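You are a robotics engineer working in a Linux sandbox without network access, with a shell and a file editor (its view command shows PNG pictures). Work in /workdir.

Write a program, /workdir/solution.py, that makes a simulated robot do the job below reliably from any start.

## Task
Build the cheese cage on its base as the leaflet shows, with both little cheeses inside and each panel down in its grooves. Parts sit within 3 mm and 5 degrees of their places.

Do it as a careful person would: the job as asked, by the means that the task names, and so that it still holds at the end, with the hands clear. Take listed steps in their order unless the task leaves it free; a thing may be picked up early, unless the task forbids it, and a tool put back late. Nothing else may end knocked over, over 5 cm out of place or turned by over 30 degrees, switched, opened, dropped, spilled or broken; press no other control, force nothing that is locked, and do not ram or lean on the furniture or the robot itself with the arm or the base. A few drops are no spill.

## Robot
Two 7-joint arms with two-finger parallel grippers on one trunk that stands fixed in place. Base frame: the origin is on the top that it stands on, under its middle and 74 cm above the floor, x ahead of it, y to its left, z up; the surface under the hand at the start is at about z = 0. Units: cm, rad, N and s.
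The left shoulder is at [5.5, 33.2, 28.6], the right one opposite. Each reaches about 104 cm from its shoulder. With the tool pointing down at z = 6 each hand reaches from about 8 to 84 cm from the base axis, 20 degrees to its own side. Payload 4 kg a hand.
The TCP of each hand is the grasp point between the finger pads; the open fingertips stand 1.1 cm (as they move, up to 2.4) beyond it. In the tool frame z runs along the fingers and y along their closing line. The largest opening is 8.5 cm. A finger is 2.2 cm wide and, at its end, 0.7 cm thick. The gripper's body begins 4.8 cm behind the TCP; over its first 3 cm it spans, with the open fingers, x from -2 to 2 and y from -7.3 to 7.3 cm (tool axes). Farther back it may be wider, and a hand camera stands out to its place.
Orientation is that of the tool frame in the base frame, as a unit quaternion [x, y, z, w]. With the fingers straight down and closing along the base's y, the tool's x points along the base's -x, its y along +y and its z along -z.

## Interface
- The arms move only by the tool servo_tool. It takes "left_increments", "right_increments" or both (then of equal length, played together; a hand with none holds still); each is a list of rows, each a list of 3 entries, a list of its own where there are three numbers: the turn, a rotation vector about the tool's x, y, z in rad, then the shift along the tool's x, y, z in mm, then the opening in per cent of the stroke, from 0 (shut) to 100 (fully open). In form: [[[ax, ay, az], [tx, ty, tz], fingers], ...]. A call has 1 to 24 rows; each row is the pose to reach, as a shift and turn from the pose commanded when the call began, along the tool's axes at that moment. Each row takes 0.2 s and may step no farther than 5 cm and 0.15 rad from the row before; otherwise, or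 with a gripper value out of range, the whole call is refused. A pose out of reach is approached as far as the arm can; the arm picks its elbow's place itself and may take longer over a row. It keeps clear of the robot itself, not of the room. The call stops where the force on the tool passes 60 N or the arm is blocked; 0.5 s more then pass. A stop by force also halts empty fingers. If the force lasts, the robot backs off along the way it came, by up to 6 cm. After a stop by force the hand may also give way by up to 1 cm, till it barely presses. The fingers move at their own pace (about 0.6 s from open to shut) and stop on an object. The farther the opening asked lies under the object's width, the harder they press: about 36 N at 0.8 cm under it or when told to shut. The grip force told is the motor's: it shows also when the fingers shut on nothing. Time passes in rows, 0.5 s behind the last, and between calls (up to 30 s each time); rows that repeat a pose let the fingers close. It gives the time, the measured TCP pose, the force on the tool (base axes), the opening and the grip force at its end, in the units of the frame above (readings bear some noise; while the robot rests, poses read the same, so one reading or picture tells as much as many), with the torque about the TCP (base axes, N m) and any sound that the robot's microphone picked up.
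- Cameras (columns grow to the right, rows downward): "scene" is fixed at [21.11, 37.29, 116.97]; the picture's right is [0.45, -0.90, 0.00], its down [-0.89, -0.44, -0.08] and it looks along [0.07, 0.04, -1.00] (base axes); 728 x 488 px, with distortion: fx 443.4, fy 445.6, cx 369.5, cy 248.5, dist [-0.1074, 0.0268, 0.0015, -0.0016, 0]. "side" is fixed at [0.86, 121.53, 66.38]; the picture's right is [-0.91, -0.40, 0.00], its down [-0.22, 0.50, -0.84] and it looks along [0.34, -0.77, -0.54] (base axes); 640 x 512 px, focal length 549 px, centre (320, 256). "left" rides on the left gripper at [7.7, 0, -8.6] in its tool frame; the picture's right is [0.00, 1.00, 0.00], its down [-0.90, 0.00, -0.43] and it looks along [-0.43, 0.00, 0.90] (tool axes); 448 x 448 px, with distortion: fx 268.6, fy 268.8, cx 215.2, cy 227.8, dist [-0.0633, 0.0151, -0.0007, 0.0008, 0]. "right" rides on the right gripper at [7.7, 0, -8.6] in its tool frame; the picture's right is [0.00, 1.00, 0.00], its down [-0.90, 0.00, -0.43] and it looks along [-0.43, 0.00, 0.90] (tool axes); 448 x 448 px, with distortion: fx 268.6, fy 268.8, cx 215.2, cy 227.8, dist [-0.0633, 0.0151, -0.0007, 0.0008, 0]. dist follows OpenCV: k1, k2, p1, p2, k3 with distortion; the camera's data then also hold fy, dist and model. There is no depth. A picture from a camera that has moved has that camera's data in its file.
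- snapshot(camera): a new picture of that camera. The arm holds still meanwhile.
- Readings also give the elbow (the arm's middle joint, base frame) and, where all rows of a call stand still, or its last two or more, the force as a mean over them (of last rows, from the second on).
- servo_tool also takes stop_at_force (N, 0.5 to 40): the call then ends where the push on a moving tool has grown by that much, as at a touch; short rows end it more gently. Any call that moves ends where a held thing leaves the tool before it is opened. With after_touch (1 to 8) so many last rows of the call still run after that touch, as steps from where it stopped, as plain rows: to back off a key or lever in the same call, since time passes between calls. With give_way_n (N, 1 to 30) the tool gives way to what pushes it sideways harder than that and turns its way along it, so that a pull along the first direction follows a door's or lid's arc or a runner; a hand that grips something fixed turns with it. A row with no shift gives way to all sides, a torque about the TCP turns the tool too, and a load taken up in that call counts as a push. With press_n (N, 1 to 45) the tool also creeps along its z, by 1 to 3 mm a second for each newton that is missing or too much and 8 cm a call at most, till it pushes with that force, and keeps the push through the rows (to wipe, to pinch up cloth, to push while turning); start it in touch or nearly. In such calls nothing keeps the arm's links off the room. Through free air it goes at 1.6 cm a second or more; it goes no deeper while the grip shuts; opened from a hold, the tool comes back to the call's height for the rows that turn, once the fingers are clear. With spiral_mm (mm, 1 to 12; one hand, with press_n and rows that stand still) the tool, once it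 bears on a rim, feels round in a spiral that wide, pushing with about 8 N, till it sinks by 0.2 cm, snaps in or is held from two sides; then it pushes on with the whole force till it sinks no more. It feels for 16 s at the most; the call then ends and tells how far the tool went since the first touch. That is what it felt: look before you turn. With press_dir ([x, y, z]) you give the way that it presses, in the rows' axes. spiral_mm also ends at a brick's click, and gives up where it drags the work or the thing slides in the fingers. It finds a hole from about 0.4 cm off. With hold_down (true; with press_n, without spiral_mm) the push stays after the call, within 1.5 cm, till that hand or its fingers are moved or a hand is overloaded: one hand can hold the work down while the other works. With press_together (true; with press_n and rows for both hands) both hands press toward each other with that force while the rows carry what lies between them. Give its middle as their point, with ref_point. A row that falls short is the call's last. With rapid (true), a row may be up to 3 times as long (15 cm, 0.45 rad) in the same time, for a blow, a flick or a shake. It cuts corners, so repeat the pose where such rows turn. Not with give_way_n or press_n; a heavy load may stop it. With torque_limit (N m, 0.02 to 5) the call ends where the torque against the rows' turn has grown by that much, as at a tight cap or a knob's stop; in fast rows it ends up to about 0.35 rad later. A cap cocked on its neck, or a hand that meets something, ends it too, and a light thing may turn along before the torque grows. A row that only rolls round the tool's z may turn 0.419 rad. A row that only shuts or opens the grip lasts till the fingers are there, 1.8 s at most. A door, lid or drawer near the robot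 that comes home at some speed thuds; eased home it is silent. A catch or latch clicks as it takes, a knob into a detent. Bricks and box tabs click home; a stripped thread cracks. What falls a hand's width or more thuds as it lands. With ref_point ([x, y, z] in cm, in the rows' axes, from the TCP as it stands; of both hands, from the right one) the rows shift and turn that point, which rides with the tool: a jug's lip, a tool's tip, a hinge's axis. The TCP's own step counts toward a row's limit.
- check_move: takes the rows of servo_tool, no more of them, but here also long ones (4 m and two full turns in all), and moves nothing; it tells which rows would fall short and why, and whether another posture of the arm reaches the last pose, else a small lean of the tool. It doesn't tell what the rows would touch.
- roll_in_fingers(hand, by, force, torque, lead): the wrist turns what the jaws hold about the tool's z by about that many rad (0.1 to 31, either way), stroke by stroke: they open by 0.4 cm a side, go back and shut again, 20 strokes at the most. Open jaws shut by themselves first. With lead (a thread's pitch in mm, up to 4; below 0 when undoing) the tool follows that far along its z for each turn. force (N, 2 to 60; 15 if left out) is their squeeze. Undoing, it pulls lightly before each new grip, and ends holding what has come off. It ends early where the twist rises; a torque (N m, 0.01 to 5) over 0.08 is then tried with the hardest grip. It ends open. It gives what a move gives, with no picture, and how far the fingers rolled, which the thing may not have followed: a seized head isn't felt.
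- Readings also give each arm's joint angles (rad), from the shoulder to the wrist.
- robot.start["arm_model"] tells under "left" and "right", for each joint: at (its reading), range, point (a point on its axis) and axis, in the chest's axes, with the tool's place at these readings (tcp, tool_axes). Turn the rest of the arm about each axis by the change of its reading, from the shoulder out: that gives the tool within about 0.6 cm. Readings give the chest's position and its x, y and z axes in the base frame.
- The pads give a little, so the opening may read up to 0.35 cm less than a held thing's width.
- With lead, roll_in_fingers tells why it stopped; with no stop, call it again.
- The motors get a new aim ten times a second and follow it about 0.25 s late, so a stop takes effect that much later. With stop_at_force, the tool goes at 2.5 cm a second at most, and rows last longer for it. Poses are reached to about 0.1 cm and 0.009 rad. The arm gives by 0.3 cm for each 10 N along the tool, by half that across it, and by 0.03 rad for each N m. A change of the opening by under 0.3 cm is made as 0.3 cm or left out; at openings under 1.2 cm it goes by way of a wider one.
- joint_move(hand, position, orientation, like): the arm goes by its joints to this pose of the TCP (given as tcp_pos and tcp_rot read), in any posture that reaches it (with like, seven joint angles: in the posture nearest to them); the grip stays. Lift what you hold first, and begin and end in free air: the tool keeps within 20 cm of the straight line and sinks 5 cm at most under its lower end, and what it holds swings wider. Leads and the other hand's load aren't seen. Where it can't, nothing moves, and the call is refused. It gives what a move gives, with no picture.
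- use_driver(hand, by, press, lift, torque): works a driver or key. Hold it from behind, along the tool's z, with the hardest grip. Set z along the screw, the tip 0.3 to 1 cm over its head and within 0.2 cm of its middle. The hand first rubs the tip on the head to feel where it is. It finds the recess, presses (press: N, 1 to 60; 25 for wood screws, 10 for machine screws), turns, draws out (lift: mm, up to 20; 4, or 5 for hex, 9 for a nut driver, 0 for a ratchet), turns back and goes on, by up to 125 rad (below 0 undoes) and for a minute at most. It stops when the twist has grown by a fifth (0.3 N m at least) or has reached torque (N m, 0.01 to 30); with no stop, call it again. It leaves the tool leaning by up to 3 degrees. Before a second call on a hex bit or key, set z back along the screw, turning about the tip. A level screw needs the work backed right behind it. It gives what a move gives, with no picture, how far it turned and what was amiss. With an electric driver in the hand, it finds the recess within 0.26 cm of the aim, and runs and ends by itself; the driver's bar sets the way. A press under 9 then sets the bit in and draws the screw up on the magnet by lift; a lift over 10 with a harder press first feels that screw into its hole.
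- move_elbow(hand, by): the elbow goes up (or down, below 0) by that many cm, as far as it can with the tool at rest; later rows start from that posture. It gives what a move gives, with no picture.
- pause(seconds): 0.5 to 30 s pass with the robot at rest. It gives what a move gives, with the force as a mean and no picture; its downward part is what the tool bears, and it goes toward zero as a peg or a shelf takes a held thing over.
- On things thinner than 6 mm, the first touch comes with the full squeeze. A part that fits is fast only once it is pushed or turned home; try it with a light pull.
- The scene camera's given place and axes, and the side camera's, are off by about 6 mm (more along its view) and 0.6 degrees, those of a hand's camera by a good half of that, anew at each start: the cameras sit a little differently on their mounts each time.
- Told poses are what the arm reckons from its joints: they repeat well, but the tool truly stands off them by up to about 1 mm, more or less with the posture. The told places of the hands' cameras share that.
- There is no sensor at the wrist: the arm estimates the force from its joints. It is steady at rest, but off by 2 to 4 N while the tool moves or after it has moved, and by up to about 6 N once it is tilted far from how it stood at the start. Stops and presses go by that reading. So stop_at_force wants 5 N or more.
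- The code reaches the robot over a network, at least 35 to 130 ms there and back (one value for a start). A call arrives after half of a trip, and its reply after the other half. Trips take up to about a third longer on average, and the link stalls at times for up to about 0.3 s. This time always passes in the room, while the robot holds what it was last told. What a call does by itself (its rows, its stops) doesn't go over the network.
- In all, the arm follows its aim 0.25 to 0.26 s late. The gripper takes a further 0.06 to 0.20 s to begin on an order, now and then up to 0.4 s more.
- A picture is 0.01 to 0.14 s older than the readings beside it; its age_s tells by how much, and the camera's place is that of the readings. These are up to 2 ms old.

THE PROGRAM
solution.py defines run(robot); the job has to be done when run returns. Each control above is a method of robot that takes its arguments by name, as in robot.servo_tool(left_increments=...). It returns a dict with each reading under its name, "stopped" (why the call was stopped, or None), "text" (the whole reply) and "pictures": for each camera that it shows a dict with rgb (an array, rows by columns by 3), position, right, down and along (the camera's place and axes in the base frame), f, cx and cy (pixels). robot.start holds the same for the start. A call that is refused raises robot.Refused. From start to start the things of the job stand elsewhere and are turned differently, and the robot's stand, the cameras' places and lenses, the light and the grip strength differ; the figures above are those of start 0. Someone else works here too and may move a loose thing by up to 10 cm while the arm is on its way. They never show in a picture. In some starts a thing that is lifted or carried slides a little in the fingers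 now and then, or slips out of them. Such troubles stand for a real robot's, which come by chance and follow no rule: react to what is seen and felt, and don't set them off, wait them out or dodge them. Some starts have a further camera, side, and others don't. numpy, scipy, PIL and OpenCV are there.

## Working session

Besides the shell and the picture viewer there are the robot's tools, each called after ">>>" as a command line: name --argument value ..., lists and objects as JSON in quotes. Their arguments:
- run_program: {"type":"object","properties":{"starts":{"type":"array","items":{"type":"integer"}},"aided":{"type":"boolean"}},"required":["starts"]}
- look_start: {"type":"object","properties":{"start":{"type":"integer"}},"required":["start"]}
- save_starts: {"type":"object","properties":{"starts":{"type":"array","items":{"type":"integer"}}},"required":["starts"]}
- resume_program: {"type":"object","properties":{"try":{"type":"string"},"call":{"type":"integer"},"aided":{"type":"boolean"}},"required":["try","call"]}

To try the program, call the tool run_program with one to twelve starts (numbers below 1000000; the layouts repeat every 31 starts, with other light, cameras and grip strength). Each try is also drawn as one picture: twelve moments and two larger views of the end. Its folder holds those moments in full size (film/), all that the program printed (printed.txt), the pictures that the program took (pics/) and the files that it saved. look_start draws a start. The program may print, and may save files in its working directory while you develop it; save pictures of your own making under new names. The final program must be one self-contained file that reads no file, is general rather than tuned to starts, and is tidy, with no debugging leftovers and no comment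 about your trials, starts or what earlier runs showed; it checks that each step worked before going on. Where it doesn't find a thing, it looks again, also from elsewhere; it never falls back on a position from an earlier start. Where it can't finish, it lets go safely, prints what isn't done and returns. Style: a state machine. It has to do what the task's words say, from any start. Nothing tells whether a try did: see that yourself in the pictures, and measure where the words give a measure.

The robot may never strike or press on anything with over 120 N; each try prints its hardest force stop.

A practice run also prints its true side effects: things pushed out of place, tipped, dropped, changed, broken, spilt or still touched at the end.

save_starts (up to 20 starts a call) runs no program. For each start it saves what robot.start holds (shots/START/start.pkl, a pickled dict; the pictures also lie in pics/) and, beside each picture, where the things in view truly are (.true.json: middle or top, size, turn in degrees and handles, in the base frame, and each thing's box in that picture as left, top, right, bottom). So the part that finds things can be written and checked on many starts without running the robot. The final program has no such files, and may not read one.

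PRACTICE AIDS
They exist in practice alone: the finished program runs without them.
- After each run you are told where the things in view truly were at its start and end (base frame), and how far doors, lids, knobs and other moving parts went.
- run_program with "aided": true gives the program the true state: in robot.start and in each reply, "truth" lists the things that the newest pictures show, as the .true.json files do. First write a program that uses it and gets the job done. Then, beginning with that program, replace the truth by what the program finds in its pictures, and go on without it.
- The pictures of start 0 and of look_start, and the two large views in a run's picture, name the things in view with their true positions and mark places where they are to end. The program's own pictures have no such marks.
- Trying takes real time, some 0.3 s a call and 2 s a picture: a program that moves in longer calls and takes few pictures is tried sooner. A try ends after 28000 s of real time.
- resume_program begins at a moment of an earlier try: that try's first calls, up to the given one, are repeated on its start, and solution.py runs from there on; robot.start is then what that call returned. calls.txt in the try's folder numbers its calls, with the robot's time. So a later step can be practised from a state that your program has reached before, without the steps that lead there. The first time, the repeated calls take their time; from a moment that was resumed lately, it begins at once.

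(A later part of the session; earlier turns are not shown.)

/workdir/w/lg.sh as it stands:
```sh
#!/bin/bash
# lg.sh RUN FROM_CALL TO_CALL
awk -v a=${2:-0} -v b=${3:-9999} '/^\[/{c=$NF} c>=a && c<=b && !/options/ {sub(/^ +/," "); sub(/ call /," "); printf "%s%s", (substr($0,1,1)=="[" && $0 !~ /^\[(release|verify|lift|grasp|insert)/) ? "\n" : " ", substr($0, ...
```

```bash
cd /workdir/w; cat src/50_finding.py
```

```text
# ----------------------------------------------------------------------------- finding things

CELL = 0.5
FIELD = np.stack(np.meshgrid(np.arange(-25, 120, CELL), np.arange(-90, 120, CELL), indexing="ij"), -1)
ON_TABLE = (0.4, 0.4, 0, 0, 0, 0.05)
TALLEST = 28.0
# Ways in which a held part may have moved, each with the handicap that it has against staying put.
SLIPS = [(0.0, np.eye(4)[None]), (0.1, shift(0, 0, 1.3) @ spread_out(z=(1.7, 0.1), turn_y=(0.3, 0.015))),
         (0.22, shift(0, 0, 0.8) @ spread_out(x=(0.9, 0.15), z=(1.6, 0.2), turn_y=(0.45, 0.025)))]
TWIRLS = [(0.05, shift(0, 0, 0.6) @ spread_out(z=(0.9, 0.3), turn_y=(0.12, 0.04), turn_z=(0.8, 0.02)))]


def field_at(height):
    return np.dstack([FIELD, np.full(FIELD.shape[:2], height)])


def group_of(thing, things):
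    """The thing with all that it carries."""
    return [thing] + [other for other in things if other.carrier is thing]


def clearance(points, things, most=5.0):
    """Each point's distance from the table and the things, as far as that is less than the most."""
    gaps = np.minimum(points[..., 2], most)
    for thing in things:
        near = length(points - thing.middle) < thing.shape.radius + most
        if near.any():
            gaps[near] = np.minimum(gaps[near], thing.distance(points[near]))
    return gaps


def locate(view, thing, things, reach, swing):
    """Refits a thing that stands on the table, with all that it carries. Returns their agreement."""
    group = group_of(thing, things)
    step = 2.5 * length(thing.middle - view.eye) / view.lens["f"]
    turns = {} if thing.shape is CHEESE else {"turn_z": (swing, step / thing.shape.radius)}
    search(view, group, things, spread_out(x=(reach, step), y=(reach, step), **turns))
    return agreement(fit([(thing, ON_TABLE)], [(view, member) for member in group], things))


def follow_up(view, thing, things, reach, swing):
    """Like locate, but where the thing suits the picture poorly, it is also sought farther off."""
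    near, pose = locate(view, thing, things, reach, swing), thing.local
    if near[0] < 0.8 and thing.shape is not CHEESE:
        search(view, group_of(thing, things), things, spread_out(x=(11, 0.4), y=(11, 0.4)))
        far = locate(view, thing, things, 0.8, 0.15)
        log("  far", near, far)
        if far[0] > max(near[0] + 0.15, 0.6) and far[1] > 0.3 * near[1]:
            return far
    thing.local = pose
    return near


def fit_best(views, thing, things, poses, spreads, favour=0.0):
    """Fits the thing from each of the poses, and keeps the one whose edges suit the views best.

    favour: by how many edge points another pose has to beat the first. Returns the agreement.
    """
    options = []
    for thing.local in poses:
        share, count = agreement(fit([(thing, spreads)], [(view, thing) for view in views], things))
        options.append(((share - 0.55) * count + favour * (not options), (share, count), thing.local))
    log("  best", *[option[1] for option in sorted(options, key=lambda o: -o[0])[:6]])
    _, result, thing.local = max(options, key=lambda option: option[0])
    return result


def find_seat(views):
    """Corrects the seat of a hand's camera by where its views show the open jaws. Returns the agreement."""
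    mount, jaws = views[0].mount, Thing("jaws", open_jaws_shape(), np.eye(4))
    blend = View({**views[0].lens, "rgb": np.mean([view.lens["rgb"] for view in views], axis=0)}, np.eye(4), mount)
    jaws.pivot = mount.local
    search(blend, [jaws], [], spread_out(x=(0.7, 0.07), y=(0.7, 0.07), z=(1.25, 0.25)))
    share, _ = agreement(fit([(jaws, (0.4, 0.4, 0.6, 0.006, 0.006, 0.006))], [(blend, jaws)], [], (5, 3, 2, 2)))
    if share > 0.6:
        mount.local = inverse(jaws.local) @ mount.local
    return share


def lie_of_cheese(views, cheese, things):
    """Fits a cheese that may lie flat, on something or leaning on it. Returns its agreement."""
    start, sights = cheese.local, []
    for view in views:
        cheese.local = start
        locate(view, cheese, things, 2.0, 0)
        sights.append(unit(cheese.middle - view.eye))
    across = np.eye(3) - np.einsum("ki,kj->kij", sights, sights)
    pull = 0.01 * np.eye(3)
    middle = np.linalg.solve(across.sum(0) + pull, np.einsum("kij,kj->i", across, [view.eye for view in views])
                             + pull @ cheese.middle)
    cheese.pivot, options = shift(CHEESE.middle), []
    for tilt, towards in [(0, 0)] + [(0.3, angle) for angle in ALL_ROUND[::4]]:
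        cheese.local = shift(middle) @ turn(Z, towards) @ turn(X, tilt) @ shift(-CHEESE.middle)
        traces = fit([(cheese, (0.3, 0.3, 0.3, 0.1, 0.1, 0))], [(view, cheese) for view in views], things, (6, 4, 3, 2))
        options.append((agreement(traces)[0] - 0.1 * tilt_of(cheese.local), cheese.local))
    share, cheese.local = max(options, key=lambda option: option[0])
    cheese.pivot = np.eye(4)
    return share


@functools.lru_cache
def crosswise(shape, axis):
    """The shape with the edges that run along the axis, more or less, counted several times over."""
    if shape is CHEESE:
        return shape
    repeats = np.where(np.abs(shape.tangents @ axis) > 0.7, 6 if shape.colour == "green" else 2, 1)
    points, tangents = np.repeat(shape.points, repeats, 0), 0.05 * np.repeat(shape.tangents, repeats, 0)
    return Shape(shape.colour, shape.solids, zip(points - tangents, points + tangents))


def measure_held(view, part, things):
    """Refits a part in the fingers, where it may have slid down or turned about its pivot (the roof: its knob).

    It is taken to have stayed as it was, unless the picture suits another pose clearly better.
    """
    shape, start, options = part.shape, part.local, []
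    play = [(part, (0.03, 0.01, 0.1, 0.002, 0.02, 0.03 if shape is ROOF else 0.002))]
    part.shape = crosswise(shape, tuple(part.pivot[:3, 1].round(2)))
    for handicap, motions in SLIPS + TWIRLS * (shape is ROOF):
        part.local = start
        search(view, [part], things, motions)
        share, _ = agreement(fit(play, [(view, part)], things, (4, 3, 2)))
        options.append((share + suitability(view, [part], things, np.eye(4)[None])[0] - handicap, share, part.local))
        if share > 0.9:
            break
    log("  options", *[(o[0], 100 * o[1]) for o in options])
    _, share, part.local = max(options, key=lambda option: option[0])
    part.shape = shape
    return share


def best_views(views, thing, things, count):
    """The views that show the thing best."""
    points = move(thing.pose, thing.shape.points[::3])
    others = [other for other in things if other not in group_of(thing, things)]
    merits = [view.shows(points, others).mean() ** 2 * view.lens["f"] / length(view.eye - thing.middle)
              * unit(view.eye - thing.middle)[2] for view in views]
    return [views[k] for k in np.argsort(merits)[::-1][:count] if merits[k] > 0.4 * max(merits)]


def footprint(shape):
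    return Solid(*(np.c_[shape.corners[:, :2], np.full(len(shape.corners), z)] for z in (-50, 50)))


def covered(things, margin):
    """The cells of the field that lie under the things, or that near to them."""
    cells = np.zeros(FIELD.shape[:2], np.uint8)
    for thing in things:
        corners = (move(thing.pose, thing.shape.corners)[:, :2] - FIELD[0, 0]) / CELL
        cv2.fillConvexPoly(cells, cv2.convexHull(corners[:, ::-1].round().astype(np.int32)), 1)
    return distance_transform_edt(1 - cells) * CELL <= margin


class Chart:
    """The table from above, as the hands' views and the fixed camera's overviews show it together."""

    def __init__(self, views, overviews):
        self.near_views, self.views = views, views + overviews
        self.votes = sum(pick(view.bare, view.project(field_at(0))) for view in self.views)
        self.stood_on = 1 - np.max([pick(view.like("table") * view.clear, view.project(field_at(1)))
                                    for view in self.views], axis=0)
        self.table = self.table_top()

    def colour(self, colour, height):
        """How much the views show the colour at that height, for each cell of the field."""
        points = field_at(height)
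        total, weights = 0.0, 0.01
        for view in self.views:
            pixels = view.project(points)
            weight = pick(view.clear * (1 - 0.7 * view.clipped), pixels) * unit(view.eye - points)[..., 2] ** 4
            total, weights = total + weight * pick(view.like(colour), pixels), weights + weight
        return (total / weights).astype(np.float32)

    def table_top(self):
        """The cells within the table's outline."""
        bare = np.uint8((self.colour("table", 0) > 0.6) & (self.votes > 1.5))
        bare = cv2.morphologyEx(bare, cv2.MORPH_OPEN, np.ones((5, 5)))
        outlines = cv2.findContours(bare, cv2.RETR_EXTERNAL, cv2.CHAIN_APPROX_SIMPLE)[0]
        large = [points for points in outlines if cv2.contourArea(points) * CELL ** 2 > 150]
        if not large:
            return bare >= 0
        corners = cv2.boxPoints(cv2.minAreaRect(np.vstack(large)))
        return cv2.fillConvexPoly(0 * bare, corners.round().astype(np.int32), 1) > 0

    def candidates(self, shape, free, count=3):
        """The likeliest poses for the shape among the free cells, with their scores."""
        picture = 0.7 * self.colour(shape.colour, 1.5) + 0.3 * self.stood_on
        if shape is PANEL_HOLDER:
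            picture = 0.3 * self.colour(shape.colour, 1.5) + 0.7 * self.stood_on
        picture, plan = picture * free, footprint(shape)
        steps = np.arange(-14, 14.1, CELL)
        spots = np.stack(np.meshgrid(steps, steps, [0.0], indexing="ij"), -1)[:, :, 0]
        yaws = np.arange(1 if shape is CHEESE else 36) * math.pi / 36
        scores = []
        for yaw in yaws:
            distance = plan.distance(move(turn(Z, -yaw), spots))
            inside, ring = distance < -0.2, (distance > 0.3) & (distance < 2)
            scores.append(cv2.filter2D(picture, -1, inside / inside.sum() - ring / ring.sum()))
        scores, yaws = np.max(scores, axis=0), yaws[np.argmax(scores, axis=0)]
        if shape is PANEL_HOLDER:
            scores += np.minimum(8 * cv2.blur(self.colour("green", 7) * free, (24, 24)), 0.4) - 0.4
        for _ in range(count):
            cell = np.unravel_index(scores.argmax(), scores.shape)
            yield scores[cell], standing(*FIELD[cell], yaws[cell])
            scores[length(FIELD - FIELD[cell]) < max(4, 0.7 * shape.radius)] = -1

    def match(self, thing, pose, things):
        """How well the thing's edges suit the views near that pose; it is left where the best view has it."""
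        shares, thing.local = [0.0], pose
        for view in best_views(self.near_views, thing, things, 3)[::-1]:
            thing.local = pose
            shares.append(locate(view, thing, things, 1.4, 0.08)[0])
        return sum(shares) / max(len(shares) - 1, 1)

    def find(self, group, things):
        """Puts the first of the group where the views show it, if they do. The things are those known."""
        thing, options, last = group[0], [], group[0].local
        if thing.shape not in FINDING_ORDER[:6]:
            return False
        turns = QUARTERS if thing.shape is PANEL_HOLDER else HALVES if group[1:] else [0]
        for score, pose in self.candidates(thing.shape, self.table & ~covered(things, 0.3)):
            if score > max([0.25] + [option[1] - 0.25 for option in options]):
                options += [(score + self.match(thing, pose @ turn(Z, angle), things + group), score, thing.local)
                            for angle in turns]
        total, _, thing.local = max(options + [(1.2, 0, last)], key=lambda option: option[0])
        log("  find", thing.name, " ".join("%.2f+%.2f" % (b, a - b) for a, b, _ in options), total > 1.2 and where(thing))
        return total > 1.2

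    def heights(self, cells):
        """How high something may stand on each of the cells, as far as bare table shows past it."""
        unknown = np.uint8((self.votes < 0.5) & cells)
        unknown = cv2.morphologyEx(unknown, cv2.MORPH_OPEN, np.ones((3, 3)))
        solid = cv2.morphologyEx(unknown, cv2.MORPH_CLOSE, np.ones((7, 7))) > 0
        heights = np.zeros(solid.shape)
        for height in np.arange(2, TALLEST + 1, 2):
            heights[solid] = height
            points = field_at(height)[solid]
            solid[solid] = np.all([pick(view.bare, view.project(points)) < 0.5 for view in self.views], axis=0)
        tall = cv2.dilate(heights * (heights > 22), cv2.getStructuringElement(cv2.MORPH_ELLIPSE, (21, 21)))
        return np.maximum(heights, tall * (heights > 0))


class Clues:
    """Where the views show a fallen part's colour and edges although nothing else accounts for them.

    earlier: views from before the fall; what is unchanged since then can't be the part.
    Poses that are called centred are those of the part's middle.
    """

    def __init__(self, views, part, things, earlier=()):
        self.views, self.part, self.things = views, part, [thing for thing in things if thing is not part]
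        self.random = np.random.default_rng(int(1000 * length(part.middle)))
        shape = part.shape
        some = np.linspace(0, len(shape.points) - 1, 70).astype(int)
        self.points, self.tangents = shape.points[some] - shape.middle, shape.tangents[some]
        core = np.maximum(shape.size / 2 - 0.45, 0)
        self.probes = np.clip(self.points, -core, core)
        self.sights, body = unit(self.random.normal(size=(400, 3))), Thing("body", shape, shift(-shape.middle))
        self.exposed = np.array([body.hit(25 * sight, self.points, -0.02) > 0.9995 for sight in self.sights])
        self.depths = [view.depths(self.things) for view in views]
        self.tints = [self.tint(view, earlier) for view in views]
        self.lines = [None if earlier else self.strange_edges(view) for view in views]

    def tint(self, view, earlier):
        """How much each pixel's colour speaks for the part."""
        colour = self.part.shape.colour
        alike = view.depths([thing for thing in self.things if thing.shape.colour == colour], 0.3) < FAR
        before = view.match(earlier)
        novelty = np.where(alike, 0.35, 1) if before is None else view.change_since(before) * np.where(alike, 0.6, 1)
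        return np.float32(view.clear * (view.like(colour) * novelty - 0.35))

    def strange_edges(self, view):
        """A map for each direction, of the edges in the view that are not those of the known things."""
        directions, known = view.edge_directions(), np.zeros((DIRECTIONS, *view.size[::-1]), np.uint8)
        for thing in self.things:
            trace = Trace(view, thing, self.things, spacing=1)
            known[(direction_of(trace.across), *trace.pixels().round().astype(int).T[::-1])] = 1
        lines = np.array([directions == k for k in range(DIRECTIONS)]) & ~maximum_filter(known, (3, 7, 7), mode="wrap") > 0
        return maximum_filter(lines, (3, 1, 1), mode="wrap").reshape(-1, view.size[0])

    def judge(self, blur):
        """A function that tells how well the part suits the views, and rests on something, in centred poses."""
        maps = []
        for view, tint, lines in zip(self.views, self.tints, self.lines):
            sigma = blur * view.lens["f"] / length(view.eye - self.part.middle)
            if lines is not None:
                lines = np.minimum(2.5 * sigma * cv2.GaussianBlur(np.float32(lines), (0, 0), sigma), 1) - 0.3
            maps.append((cv2.GaussianBlur(tint, (0, 0), sigma), lines))

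        def merit(centred):
            probes, points = move(centred, self.probes), move(centred, self.points)
            gaps = clearance(probes, self.things)
            total = -3 * np.maximum(-gaps, 0).mean(-1) - 0.15 * np.maximum(gaps.min(-1) - 0.7, 0)
            for view, depths, (tint, lines) in zip(self.views, self.depths, maps):
                sights = np.einsum("...i,...ij", unit(view.eye - centred[..., :3, 3]), centred[..., :3, :3])
                pixels = view.project(probes)
                shown = pick(depths, pixels) > length(probes - view.eye) - 0.7
                total += (shown * pick(tint, pixels)).mean(-1) * np.sqrt(np.abs(sights) @ unit(1 / self.part.shape.size))
                if lines is not None:
                    pixels = view.project(points).clip(0, view.size - 1)
                    along = view.project(move(centred, self.points + 0.2 * self.tangents)) - pixels
                    shown &= self.exposed[(sights @ self.sights.T).argmax(-1)] & (pick(view.clear, pixels) > 0.5)
                    pixels[..., 1] += view.size[1] * direction_of(along[..., ::-1] * (1, -1))
                    total += 2 * (shown * pick(lines, pixels)).mean(-1)
            return total

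        return merit

    def guesses(self, reach, count, avoid):
        """Centred poses, half of them resting ones, that touch spots with the part's colour."""
        spots = self.random.uniform((-reach, -reach, 0.3), (reach, reach, 14), (20 * count, 3))
        spots += self.part.middle * (1, 1, 0)
        for place in avoid:
            spots = spots[length(spots - place) > 10]
        votes = sum(pick(cv2.GaussianBlur(tint, (0, 0), 2), view.project(spots))
                    * (pick(depths, view.project(spots)) > length(spots - view.eye))
                    for view, tint, depths in zip(self.views, self.tints, self.depths))
        spots = spots[np.argsort(votes)[-count // (20 if reach > 10 else 2):]]
        tilts = Rotation.from_rotvec(self.random.normal(size=(count, 3)) * self.random.choice([0, 0.4], (count, 1)))
        poses = shift(self.random.choice(spots, count)) @ turn(Z, self.random.uniform(0, 2 * math.pi, count))
        poses[:, :3, :3] = poses[:, :3, :3] @ tilts.as_matrix()
        return poses @ self.random.choice(SQUARE_TURNS, count) @ shift(-self.random.choice(self.probes, count))

    def refine(self, centred, spread, blur):
        """Varies each pose by about that much, keeping what suits better. Gives them sorted, with merits."""
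        merit, size = self.judge(blur), (len(centred), 16, 6)
        levers = np.sqrt(self.part.shape.radius ** 2 - self.part.shape.size ** 2 / 4)
        for _ in range(8):
            steps = spread * self.random.normal(size=size) * self.random.random(size)
            steps[:, 0] = 0
            varied = centred[:, None] @ shift(steps[..., :3])
            twists = Rotation.from_rotvec((steps[..., 3:] / levers).reshape(-1, 3))
            varied[..., :3, :3] = varied[..., :3, :3] @ twists.as_matrix().reshape(-1, 16, 3, 3)
            merits = merit(varied)
            centred = varied[np.arange(len(centred)), merits.argmax(1)]
        order = np.argsort(-merits.max(1))
        return centred[order], merits.max(1)[order]

    def hunt(self, reach, avoid=()):
        """The likeliest centred poses within that reach of where the part was last known, and their merits."""
        centred, merit = self.guesses(reach, 20000, avoid), self.judge(0.7)
        merits = np.concatenate([merit(some) for some in np.array_split(centred, 10)])
        centred, _ = self.refine(centred[np.argsort(-merits)[:120]], 1.6, 0.6)
        return self.refine(centred[:60], 0.9, 0.35)


def lie_of_part(views, part, things, likely):
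    """Fits a part that may lie anyhow, though rather in one of the likely poses. Tells whether it was found."""
    shape, last = part.shape, part.local
    part.pivot = shift(shape.middle)
    alike = SQUARE_TURNS[np.abs(np.abs(SQUARE_TURNS[:, :3, :3]) @ shape.size - shape.size).max(1) < 0.6]

    def option(centred, bonus):
        poses = (np.array(centred)[:, None] @ alike @ inverse(part.pivot)).reshape(-1, 4, 4)
        share, count = fit_best(views, part, things, poses, (0.3, 0.3, 0.3, 0.08, 0.08, 0.08), favour=3)
        local, part.local = part.local, last
        return (share + bonus) * (count > 30), local

    likely = [pose @ part.pivot for pose in likely if length(move(pose, shape.middle) - part.middle) < 9]
    options = [option(likely, 0.12)] if likely else []
    if not options or options[0][0] < 0.97:
        clues = Clues(views, part, things)
        centred, _ = clues.hunt(7)
        centred, _ = clues.refine((centred[:8, None] @ alike).reshape(-1, 4, 4), 0.6, 0.2)
        options.append(option(clues.refine(centred[:24], 0.3, 0.12)[0][:3], 0))
    log("  near hunt", *[option[0] for option in options])
    merit, part.local = max(options + [(0.66, last)], key=lambda option: option[0])
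    part.pivot = inverse(part.local) @ shift(part.middle)
    return merit > 0.66


class Relief:
    """Heights over the field, as an obstacle."""

    def __init__(self, heights):
        heights, levels = np.float32(heights[::2, ::2]), range(int(TALLEST) + 12)
        self.depths = np.empty(heights.shape + (len(levels),), np.float32)
        asides = [cv2.distanceTransform(np.uint8(heights <= z), cv2.DIST_L2, 5).clip(0, 99) for z in levels]
        for z in levels:
            outside = np.min([np.hypot(asides[below], z - below) for below in range(z + 1)], axis=0)
            inside = cv2.distanceTransform(np.uint8(heights > z), cv2.DIST_L2, 5)
            self.depths[..., z] = outside - np.minimum(inside, np.maximum(heights - z, 0))

    def gaps(self, balls):
        cells = np.moveaxis(balls[..., :3] - (*FIELD[0, 0], 0), -1, 0)
        return map_coordinates(self.depths, cells, order=1, mode="nearest") - balls[..., 3]


FINDING_ORDER = [ROOF, BLOCK, BASE, POST_HOLDER, PANEL_HOLDER, CHEESE, POST, LONG_PANEL, SHORT_PANEL]


def kit():
    """The things to be found, in groups whose first carries the rest."""
    posts, panels = Thing("post holder", POST_HOLDER), Thing("panel holder", PANEL_HOLDER)
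    slots = zip((-6.6, -2.2, 2.2, 6.6), (LONG_PANEL, LONG_PANEL, SHORT_PANEL, SHORT_PANEL))
    return [[Thing("roof", ROOF)], [Thing("draining block", BLOCK)], [Thing("base", BASE)],
            [posts] + [Thing("post", POST, shift(x, 0, 2.4), posts) for x in (-9, -3, 3, 9)],
            [panels] + [Thing("panel", shape, shift(0, y, 0.65), panels) for y, shape in slots],
            [Thing("cheese", CHEESE)], [Thing("cheese", CHEESE)]]
```

```bash
cd /workdir/w; for s in 206 207; do echo "=== $s"; cat ../runs/030_start$s/printed.txt | head -20; grep -n "DROPPED\|INJECT" ../runs/030_start$s/log.txt; done; cat exp4.py
```

```text
=== 206
placed 6 misses 0 cpu 148 | !! call 174 joint_move the held thing left the tool (injected) | carry: the left arm the held thing left the tool (injected) | DROPPED post | ?? call 181 grooved post [19.1, -32.3, 1.3] 80.0 90 err [ -5.05 -10.54  -5.24] | !! call 268 servo_tool the held thing left the tool (injected) | ?? call 269 grooved post [35.7, -18.3, 6.6] 18.0 0 err [5.81 1.75 0.06] | lift: the post has left the fingers | DROPPED post | choose: there is no way to put a post in place | choose: there is no way to put a pos
172:DROPPED post
245:DROPPED post
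=== 207
placed 6 misses 0 cpu 135 | !! call 53 servo_tool the held thing left the tool (injected) | lift: the draining block has left the fingers | DROPPED draining block | !! call 205 joint_move the held thing left the tool (injected) | carry: the left arm the held thing left the tool (injected) | DROPPED post | ?? call 211 grooved post [31.0, 59.2, 5.9] -155.0 0 err [25.33  2.85 -0.64] | !! call 314 servo_tool the held thing left the tool (injected) | lift: the post has left the fingers | DROPPED post | inspect: the post is not 
31:DROPPED draining block
167:DROPPED post
273:DROPPED post

# ---- dev only: keep all views, compare with the truth in aided runs
import pickle, time, io, os, re, sys, builtins
KEEP, STATES, BIG, OUT = [], {}, [], []
NAMES = {'cheese cage base': BASE, 'grooved post': POST, 'draining block': BLOCK, 'little cheese': CHEESE, 'long gauze panel': LONG_PANEL, 'short gauze panel': SHORT_PANEL, 'cage roof': ROOF, 'post holder': POST_HOLDER, 'panel holder': PANEL_HOLDER}
CONST = {**{('shape', n): s for n, s in NAMES.items()}, **{('kind', k.name): k for k in KINDS}}
class Pick(pickle.Pickler):
    def persistent_id(self, o):
        if isinstance(o, type) and o.__name__ in globals() and globals()[o.__name__] is o and o.__module__ == Job.__module__: return ('class', o.__name__)
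        if isinstance(o, Spy): return ('robot', 0)
        if isinstance(o, (Shape, Kind)):
            for k, v in CONST.items():
                if v is o: return k
        if isinstance(o, np.ndarray) and o.nbytes > 100000:
            if not any(b is o for b in BIG): BIG.append(o)
            return ('big', [b is o for b in BIG].index(True))
def unpick(data, big, spy):
    class U(pickle.Unpickler):
        def persistent_load(self, k): return globals()[k[1]] if k[0] == 'class' else spy if k[0] == 'robot' else big[k[1]] if k[0] == 'big' else CONST[tuple(k)]
    return U(io.BytesIO(data)).load()
class Spy:
    def __init__(self, robot):
        self.r = robot; self.start = robot.start; self.Refused = robot.Refused; self.job = None; self.n = 0; self.said = set(); self.state = ''; self.carries = 0
    def drop(self, k, share):
        share, tilt = share if isinstance(share, tuple) else (share, 0)
        h = self.job.hand; q = h.angles + share * (np.array(k['like']) - h.angles); g = h.chain.forward(q)[2]
        a = 2.4 * self.n; g[:3, :3] = screw(np.r_[0, 0, 0, tilt * math.cos(a), tilt * math.sin(a), 0])[:3, :3] @ g[:3, :3]
        self.r.joint_move(hand=h.side, position=listed(g[:3, 3]), orientation=listed(Rotation.from_matrix(g[:3, :3]).as_quat()), like=listed(q))
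        for f in (min(100, 100 * (h.width + .6) / 8.5), 0): r = self.r.servo_tool(**{h.side + '_increments': [[[0, 0, 0], [0, 0, 0], f]] * 4})
        self.n += 3; r['stopped'] = 'the held thing left the tool (injected)'
        return r
    def fumble(self, k, rows):
        h = self.job.hand; key = h.side + '_increments'; self.r.servo_tool(**{key: k[key][:rows]})
        for f in (min(100, 100 * (h.width + .4) / 8.5), 0): r = self.r.servo_tool(**{key: [[[0, 0, 0], [0, 0, 0], f]] * 4})
        self.n += 3; r['stopped'] = 'the held thing left the tool (injected)'
        return r
    def __getattr__(self, name):
        def call(**k):
            self.n += 1; self.k = self.__dict__.get('k', 0) + 1 if self.state == 'lift' else 0
            if name == 'servo_tool' and self.k == 2 and isinstance(DROP.get(self.carries), int): self.n -= 1; r = self.fumble(k, DROP.pop(self.carries))
            elif name == 'joint_move' and self.state == 'carry' and self.carries in DROP: self.n -= 1; r = self.drop(k, DROP.pop(self.carries))
            else:
                try: r = getattr(self.r, name)(**k)
                except self.Refused as e:
                    self.n -= 1; print('  refused', name, str(e)[:60]); raise
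            if r.get('stopped') and 'as much as was asked' not in r['stopped']: print('   !! call', self.n, name, r['stopped'][:70])
            for line in r['text'].split('\n'):
                if 'sound' in line.lower() or 'thud' in line.lower(): print('   !! call', self.n, line[:150])
            if name == 'snapshot':
                job = self.job
                KEEP.append(dict(n=self.n, state=self.state, cam=k['camera'], pic=r['pictures'][k['camera']], truth=r.get('truth'), poses=[h.pose for h in job.room.hands], angles=[h.angles for h in job.room.hands],
                                 width=[h.width for h in job.room.hands], mounts=[(h.mount.local, h.mount.table_hue) for h in job.room.hands], things=[(t.name, [n for n in NAMES if NAMES[n] is t.shape][0], t.pose, t.carrier in job.room.hands) for t in job.things]))
                for t in r.get('truth') or []:
                    mine = [o for o in job.things if o.shape is NAMES.get(t['name'])]
                    if mine:
                        o = min(mine, key=lambda o: length(o.middle - t['centre'])); e = np.array(t['centre']) - o.middle
                        key = (t['name'], tuple(t['centre']))
                        if (length(e) > 1.5 or (o.carrier in job.room.hands and length(e) > 0.4)) and key not in self.said:
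                            self.said.add(key); print('   ?? call', self.n, t['name'], t['centre'], t['yaw'], t['tilt'], 'err', e, 'HELD' if o.carrier in job.room.hands else '')
            return r
        return call
_log = log
def log(*a):
    if a[0].startswith('['):
        a = a + ('call %d' % SPY.n,); SPY.state = a[0][1:-1]; SPY.carries += SPY.state == 'lift'
        if not SPY.job.views:
            f = io.BytesIO(); Pick(f).dump(SPY.job); STATES.setdefault(SPY.n, (SPY.state, f.getvalue()))
    _log(*a)
def run(robot):
    global SPY, DROP
    SPY = spy = Spy(robot); t = time.process_time(); start = int(re.findall(r'start(\d+)', os.getcwd())[-1]) if 'start' in os.getcwd() else -1
    DROP = dict(globals().get('DROPS', {}).get(start, {}))
    if 'RESUME' in globals():
        d = pickle.load(open('/workdir/runs/%s/out.pkl' % RESUME[0], 'rb')); name, data = d['states'][RESUME[1]]
        job = unpick(data, d['big'], spy); spy.n = RESUME[1]; spy.start = d['start']; KEEP.extend(s for s in d['shots'][:15]); del d
        for k, v in vars(Job(spy)).items(): vars(job).setdefault(k, v)
        def survey():
            del job.survey; return getattr(job, name)
        job.survey = survey
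        if 'HOOK' in globals(): exec(HOOK)
    else: job = Job(spy)
    spy.job = job
    try: job.run()
    except Exception:
        import traceback; OUT.append('CRASH ' + ' / '.join(l.strip() for l in traceback.format_exc().split('\n')[-5:] if '^' not in l)); OUT.append('  ' + traceback.format_exc())
    finally:
        pickle.dump(dict(start=dict(spy.start), shots=KEEP, states=STATES, big=BIG), open('out.pkl', 'wb'))
        text = '\n'.join(OUT); open('log.txt', 'w').write(text)
        _print('placed', len(job.filled), 'misses', sum(l.startswith('[back_off]') for l in OUT), 'cpu %.0f' % (time.process_time() - t), '|', ' | '.join(l.strip()[:100] for l in OUT if not l.startswith(('[', '  ')) or l.startswith('   ') and not (l.startswith('   ??') and 'HELD' in l))[:500])
_print = builtins.print
def print(*a): OUT.append(' '.join(str(x) for x in a))
```

```bash
cd /workdir/w; ./lg.sh 030_start206 262 330 | cut -c1-700; echo ======; ./lg.sh 030_start207 310 380 | cut -c1-800
```

```text
 [lift] post 264  !! 268 servo_tool the held thing left the tool (injected)  lifted 0.00 [-0.1 -0.5 -0.8] the held thing left the tool (injected)  ?? 269 grooved post [35.7, -18.3, 6.6] 18.0 0 err [5.81 1.75 0.06]  lift: the post has left the fingers
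[recover] post 269 DROPPED post
[survey] post 272  still roof 0.77 0.06  still base 0.87 0.12  still post holder 0.88 0.03  still panel holder 0.85 0.05  hunt [0.47 0.47 0.46] [45.83 -3.4   7.36]  still roof 0.81 0.07  still base 0.87 0.12  still post holder 0.84 0.03  still panel holder 0.84 0.16  hunt [0.72 0.72 0.71] [46.03 -3.93  7.43]
======
 [lift] post 310  !! 314 servo_tool the held thing left the tool (injected)  lifted 0.00 [1.6 0.6 0.2] the held thing left the tool (injected)  ?? 315 grooved post [5.7, 56.3, 6.6] -90.0 0 err [  0.02  -0.07 -14.76] HELD lift: the post has left the fingers
[recover] post 315 DROPPED post
[survey] post 318  still roof 0.77 0.10  still base 0.92 0.12  still post holder 0.92 0.11  still panel holder 0.91 0.09  hunt [1.07 1.07 1.07] [-28.01  76.58   3.59]
[choose] post 349
[inspect] post 349  viewpoint 1.97  viewpoint 2.45  viewpoint 2.99  best (0.28 346) (0.31 396) (0.31 395) (0.30 397) (0.29 393) (0.24 345)  near hunt 0.28 inspect: the post is not where it was
[recover] post 359
[survey] post 362  still roof 0.79 0.10  still base 0.92 0.15  still post holder 0.92 0.11  still panel holder 0.91 0.09  hunt [0.81 0.79 0.79] [ 7.27 65.65  4.17]
```

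```bash
cd /workdir/w; sed -n 225,400p ../runs/030_start206/log.txt | cut -c1-160 | grep -v options | head -90; echo =====; sed -n 273,400p ../runs/030_start207/log.txt | cut -c1-160 | grep -v "still\|viewpoint"
```

```text
  seated post (0.94 152)
[choose] post call 255
  plan right post [ 35.66 -18.33   6.54] 17 t0 cost 0.20 lean 0.00 aside 0.00 
[approach] post call 256
  sight (0.94 361)
  best (0.91 90) (0.80 90) (0.79 71) (0.67 71)
  part (0.91 90)
  at [ 35.61 -18.31   6.54] 17 t0 off 0.05
[grasp] post call 259
  sight (0.93 382)
  best (0.97 175) (0.92 175) (0.88 125) (0.81 125)
  part (0.97 175)
  at [ 35.67 -18.31   6.54] 17 t0 off 0.06
  shut 2.60 [-0.4  0.   1.3] None
[lift] post call 264
   !! call 268 servo_tool the held thing left the tool (injected)
  lifted 0.00 [-0.1 -0.5 -0.8] the held thing left the tool (injected)
   ?? call 269 grooved post [35.7, -18.3, 6.6] 18.0 0 err [5.81 1.75 0.06] 
lift: the post has left the fingers
[recover] post call 269
DROPPED post
[survey] post call 272
  still roof 0.77 0.06
  still base 0.87 0.12
  still post holder 0.88 0.03
  still panel holder 0.85 0.05
  hunt [0.47 0.47 0.46] [45.83 -3.4   7.36]
  still roof 0.81 0.07
  still base 0.87 0.12
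  still post holder 0.84 0.03
  still panel holder 0.84 0.16
  hunt [0.72 0.72 0.71] [46.03 -3.93  7.43]
[choose] post call 339
[inspect] post call 339
  viewpoint 1.92
  viewpoint 2.40
  viewpoint 2.56
  best (0.67 305) (0.68 261) (0.67 282) (0.65 277) (0.65 318) (0.64 309)
  near hunt 0.67
  lies [42.12  3.98  3.09] 154 t89
[choose] post call 347
  plan right post [ 29.89 -20.05   6.54] 17 t0 cost 0.19 lean 0.15 aside 0.00 
[gauge] post call 347
  viewpoint 0.87
  gauged (0.94 560)
  best (0.97 172)
  seated draining block (0.97 172)
  best (0.79 57)
  seated cheese (0.79 57)
  best (0.79 56)
  seated cheese (0.79 56)
  best (0.93 97) (0.86 82) (0.84 83) (0.73 69)
  seated post (0.93 97)
[choose] post call 349
  plan right post [ 29.89 -20.05   6.54] 17 t0 cost 0.17 lean 0.15 aside 0.00 
[approach] post call 349
  sight (0.91 323)
  best (0.90 103) (0.84 103) (0.76 77) (0.68 77)
  part (0.90 103)
  at [ 29.87 -20.02   6.54] 16 t0 off 0.04
[grasp] post call 352
  far (0.72 463) (0.73 463)
  sight (0.72 463)
  best (0.74 193) (0.71 193) (0.69 131) (0.64 131)
  part (0.74 193)
  at [ 29.89 -19.97   6.54] 16 t0 off 0.08
  shut 2.60 [-0.5 -0.9 -0.1] None
[lift] post call 357
  lifted 2.60 [ 1.1 -1.  -2.2] None
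  held 2.60 0.87 [-0.    0.02  0.01  0.  ] slid 0.06
[carry] post call 360
[align] post call 362
  held 2.60 0.90 [-0.    0.03  0.01  0.  ] slid 0.06
  base (0.92 659) [-0.04  0.01  0.  ]
[engage] post call 364
[insert] post call 365
  down [ 0.08 -0.06  0.03] [ 0.4 -1.5  0.8] True 2.60
[release] post call 366
[gauge] post call 369
  viewpoint 0.38
  gauged (0.95 674)
  best (0.96 129) (0.89 104) (0.89 104) (0.81 79)
  seated post (0.96 129)
[choose] post call 371
  plan right post [ 24.14 -21.71   6.54] 17 t0 cost 0.48 lean 0.30 aside 0.00 
[approach] post call 371
  sight (0.81 234)
  best (0.94 118) (0.88 119) (0.85 83) (0.75 84)
  part (0.94 118)
  at [ 24.15 -21.68   6.54] 18 t0 off 0.08
=====
DROPPED post
[survey] post call 318
  hunt [1.07 1.07 1.07] [-28.01  76.58   3.59]
[choose] post call 349
[inspect] post call 349
  best (0.28 346) (0.31 396) (0.31 395) (0.30 397) (0.29 393) (0.24 345)
  near hunt 0.28
inspect: the post is not where it was
[recover] post call 359
[survey] post call 362
  hunt [0.81 0.79 0.79] [ 7.27 65.65  4.17]
[choose] post call 394
[inspect] post call 394
  best (0.84 447) (0.81 425) (0.70 542) (0.68 528) (0.68 518) (0.68 519)
  near hunt 0.84
  lies [ 5.69 56.28  8.19] -0 t180
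[choose] post call 401
  plan left post [ 5.58 74.39  6.54] -90 t0 cost 0.24 lean 0.15 aside 0.00 
[gauge] post call 402
  gauged (0.94 580)
  best (0.97 181)
  seated draining block (0.97 181)
  best (0.94 50)
  seated cheese (0.94 50)
  best (0.79 59)
  seated cheese (0.79 59)
  best (0.98 53) (0.87 52) (0.84 53) (0.71 52)
  seated post (0.98 53)
  best (0.95 75) (0.86 76) (0.82 59) (0.71 61)
  seated post (0.95 75)
[choose] post call 404
  plan left post [ 5.58 74.39  6.54] -90 t0 cost 0.24 lean 0.15 aside 0.00 
[approach] post call 405
  sight (0.91 206)
  best (0.82 78) (0.75 78) (0.53 106) (0.47 106)
  part (0.82 78)
  at [ 5.58 74.35  6.54] -90 t0 off 0.05
[grasp] post call 408
  sight (0.89 276)
  best (0.89 134) (0.85 134) (0.56 198) (0.53 198)
  part (0.89 134)
  at [ 5.59 74.36  6.54] -90 t0 off 0.02
  shut 2.60 [ 0.6  0.4 -1. ] None
[lift] post call 414
  lifted 2.60 [0.6 0.9 0.3] None
  options (1.60 90)
  held 2.60 0.91 [-0.02  0.01  0.    0.  ] slid 0.04
[carry] post call 417
[align] post call 419
  options (1.34 84) (1.24 84) (1.17 86)
  held 2.60 0.84 [-0.01  0.02 -0.    0.  ] slid 0.02
  base (0.86 690) [-0.14  0.03  0.  ]
[engage] post call 421
[insert] post call 424
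  down [-0.01 -0.01  0.  ] [ 1.6 -0.5  1.4] True 2.60
[release] post call 425
[gauge] post call 428
  gauged (0.95 672)
  best (0.93 115) (0.87 94) (0.87 94) (0.80 73)
  seated post (0.93 115)
[choose] post call 430
choose: there is no way to put a post in place
[recover] post call 430
[choose] post call 433
choose: there is no way to put a post in place
[recover] post call 433
[choose] post call 436
choose: there is no way to put a post in place
[recover] post call 436
[choose] post call 439
choose: there is no way to put a post in place
[recover] post call 439
[choose] post call 442
choose: there is no way to put a post in place
[recover] post call 442
[choose] post call 445
choose: there is no way to put a post in place
[recover] post call 445
[choose] post call 448
choose: there is no way to put a post in place
[recover] post call 448
[choose] post call 451
choose: there is no way to put a post in place
[recover] post call 451
[choose] post call 454
choose: there is no way to put a post in place
[recover] post call 454
[finish] post call 457
[report] post call 459
Not in place: post, long panel, long panel, short panel, short panel, roof.
```

```bash
cd /workdir/w; for s in 204 205 210; do echo "=== $s"; n=$(grep -n DROPPED ../runs/030_start$s/log.txt | head -1 | cut -d: -f1); tail -n +$n ../runs/030_start$s/log.txt | grep -E "DROPPED|hunt|lies|DETOUR|^[a-z_]+:|\?\?|!!" | uniq | cut -c1-130 | head -32; done; echo; echo natural drops:; grep -H -B6 DROPPED ../runs/*/log.txt 2>/dev/null | grep '!! call' | grep -v injected | cut -c1-140
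```

```text
=== 204
DROPPED draining block
  hunt [0.33 0.33 0.33] [27.76 45.92  5.56]
  hunt [0.14 0.13 0.13] [26.93 46.54  5.85]
   ?? call 124 draining block [29.9, 43.5, 0.9] -16.0 0 err [-1.17  5.27 -5.1 ] 
  near hunt 0.41 0.87
  lies [29.85 43.48  0.91] -16 t0
choose: there is no way to put a draining block in place
=== 205
DROPPED cheese
   ?? call 99 little cheese [42.4, 19.3, 1.1] 171.0 180 err [29.35 28.48  0.05] 
  lies [42.31 19.27  1.04] 60 t1
  lies [42.36 19.37  1.01] 0 t1
  lies [13.12 -9.25  1.52] -57 t14
   !! call 259 servo_tool the held thing left the tool (injected)
   ?? call 260 grooved post [19.6, 48.7, 6.6] -101.0 0 err [ -2.08 -11.66   0.06] 
lift: the post has left the fingers
DROPPED post
  hunt [0.26 0.26 0.26] [31.42 21.06 11.25]
  hunt [0.5  0.48 0.47] [32.86 20.55 12.39]
  near hunt 1.09
  lies [19.62 48.63  6.51] -102 t0
   !! call 383 joint_move the held thing left the tool (injected)
carry: the left arm the held thing left the tool (injected)
DROPPED post
   ?? call 389 grooved post [11.9, 30.9, 1.3] 2.0 90 err [-20.54   8.13  -5.44] 
  hunt [0.98 0.98 0.98] [12.62 28.73  4.96]
  near hunt 0.29 0.92
  lies [11.86 30.96  1.32] 19 t90
choose: there is no way to put a post in place
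=== 210
DROPPED draining block
  hunt [0.08 0.08 0.07] [35.14 41.95  8.12]
  hunt [-0.19 -0.19 -0.2 ] [35.28 41.95  8.07]
   ?? call 125 draining block [33.7, 40.9, 3.5] -100.0 0 err [ 0.02 -0.22 -2.5 ] 
  near hunt 1.04
  lies [33.69 40.97  3.45] 80 t0
  lies [32.06  3.6   1.07] 0 t1
  lies [13.12  7.79  1.85] 0 t1
   !! call 238 servo_tool the held thing left the tool (injected)
   ?? call 239 grooved post [10.3, 74.5, 6.6] -55.0 0 err [-3.55  4.77  0.06] 
lift: the post has left the fingers
DROPPED post
  hunt [0.85 0.84 0.84] [-19.89  67.53   3.52]
  near hunt 0.36
inspect: the post is not where it was
  hunt [0.58 0.58 0.58] [-19.16  67.11   5.48]
  hunt [1.26 1.26 1.25] [-19.67  67.03   3.8 ]
  near hunt 0.40
inspect: the post is not where it was
  hunt [0.44 0.44 0.43] [22.7  61.1   7.84]
  hunt [1.01 1.01 1.  ] [-18.8   67.16   5.47]
  near hunt 0.38
inspect: the post is not where it was
  hunt [0.45 0.45 0.44] [-20.15  67.42   3.22]
  hunt [1.09 1.08 1.07] [-20.24  67.3    3.33]
  near hunt 0.48
inspect: the post is not where it was
  hunt [0.59 0.58 0.58] [-18.32  66.12   5.62]
  hunt [1.23 1.21 1.2 ] [-19.42  66.5    3.96]
  near hunt 0.40
inspect: the post is not where it was
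  hunt [0.45 0.45 0.45] [22.46 61.28  7.82]

natural drops:
../runs/015_start124/log.txt-   !! call 154 joint_move stopped (left hand): the held thing left the tool; the commanded pose is now the meas
../runs/015_start124/log.txt-   !! call 154 heard: thud
../runs/017_start141/log.txt-   !! call 203 joint_move stopped (left hand): the held thing left the tool; the commanded pose is now the meas
../runs/017_start141/log.txt-   !! call 203 heard: thud
../runs/025_start135/log.txt-   !! call 84 servo_tool stopped in row 4 (right hand): the held thing left the tool; the comma
../runs/025_start142/log.txt-   !! call 85 joint_move stopped (left hand): the held thing left the tool; the commanded pose 
../runs/025_start142/log.txt-   !! call 85 heard: thud
../runs/026_start153/log.txt-   !! call 411 heard: thud
../runs/027_start153/log.txt-   !! call 59 servo_tool stopped in row 4 (left hand): the held thing left the tool; the comman
../runs/029_start202/log.txt-   !! call 46 servo_tool stopped in row 5 (left hand): the held thing left the tool; the comman
../runs/030_start209/log.txt-   !! call 87 joint_move stopped (right hand): the held thing left the tool; the commanded pose
../runs/030_start209/log.txt-   !! call 87 heard: thud
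```

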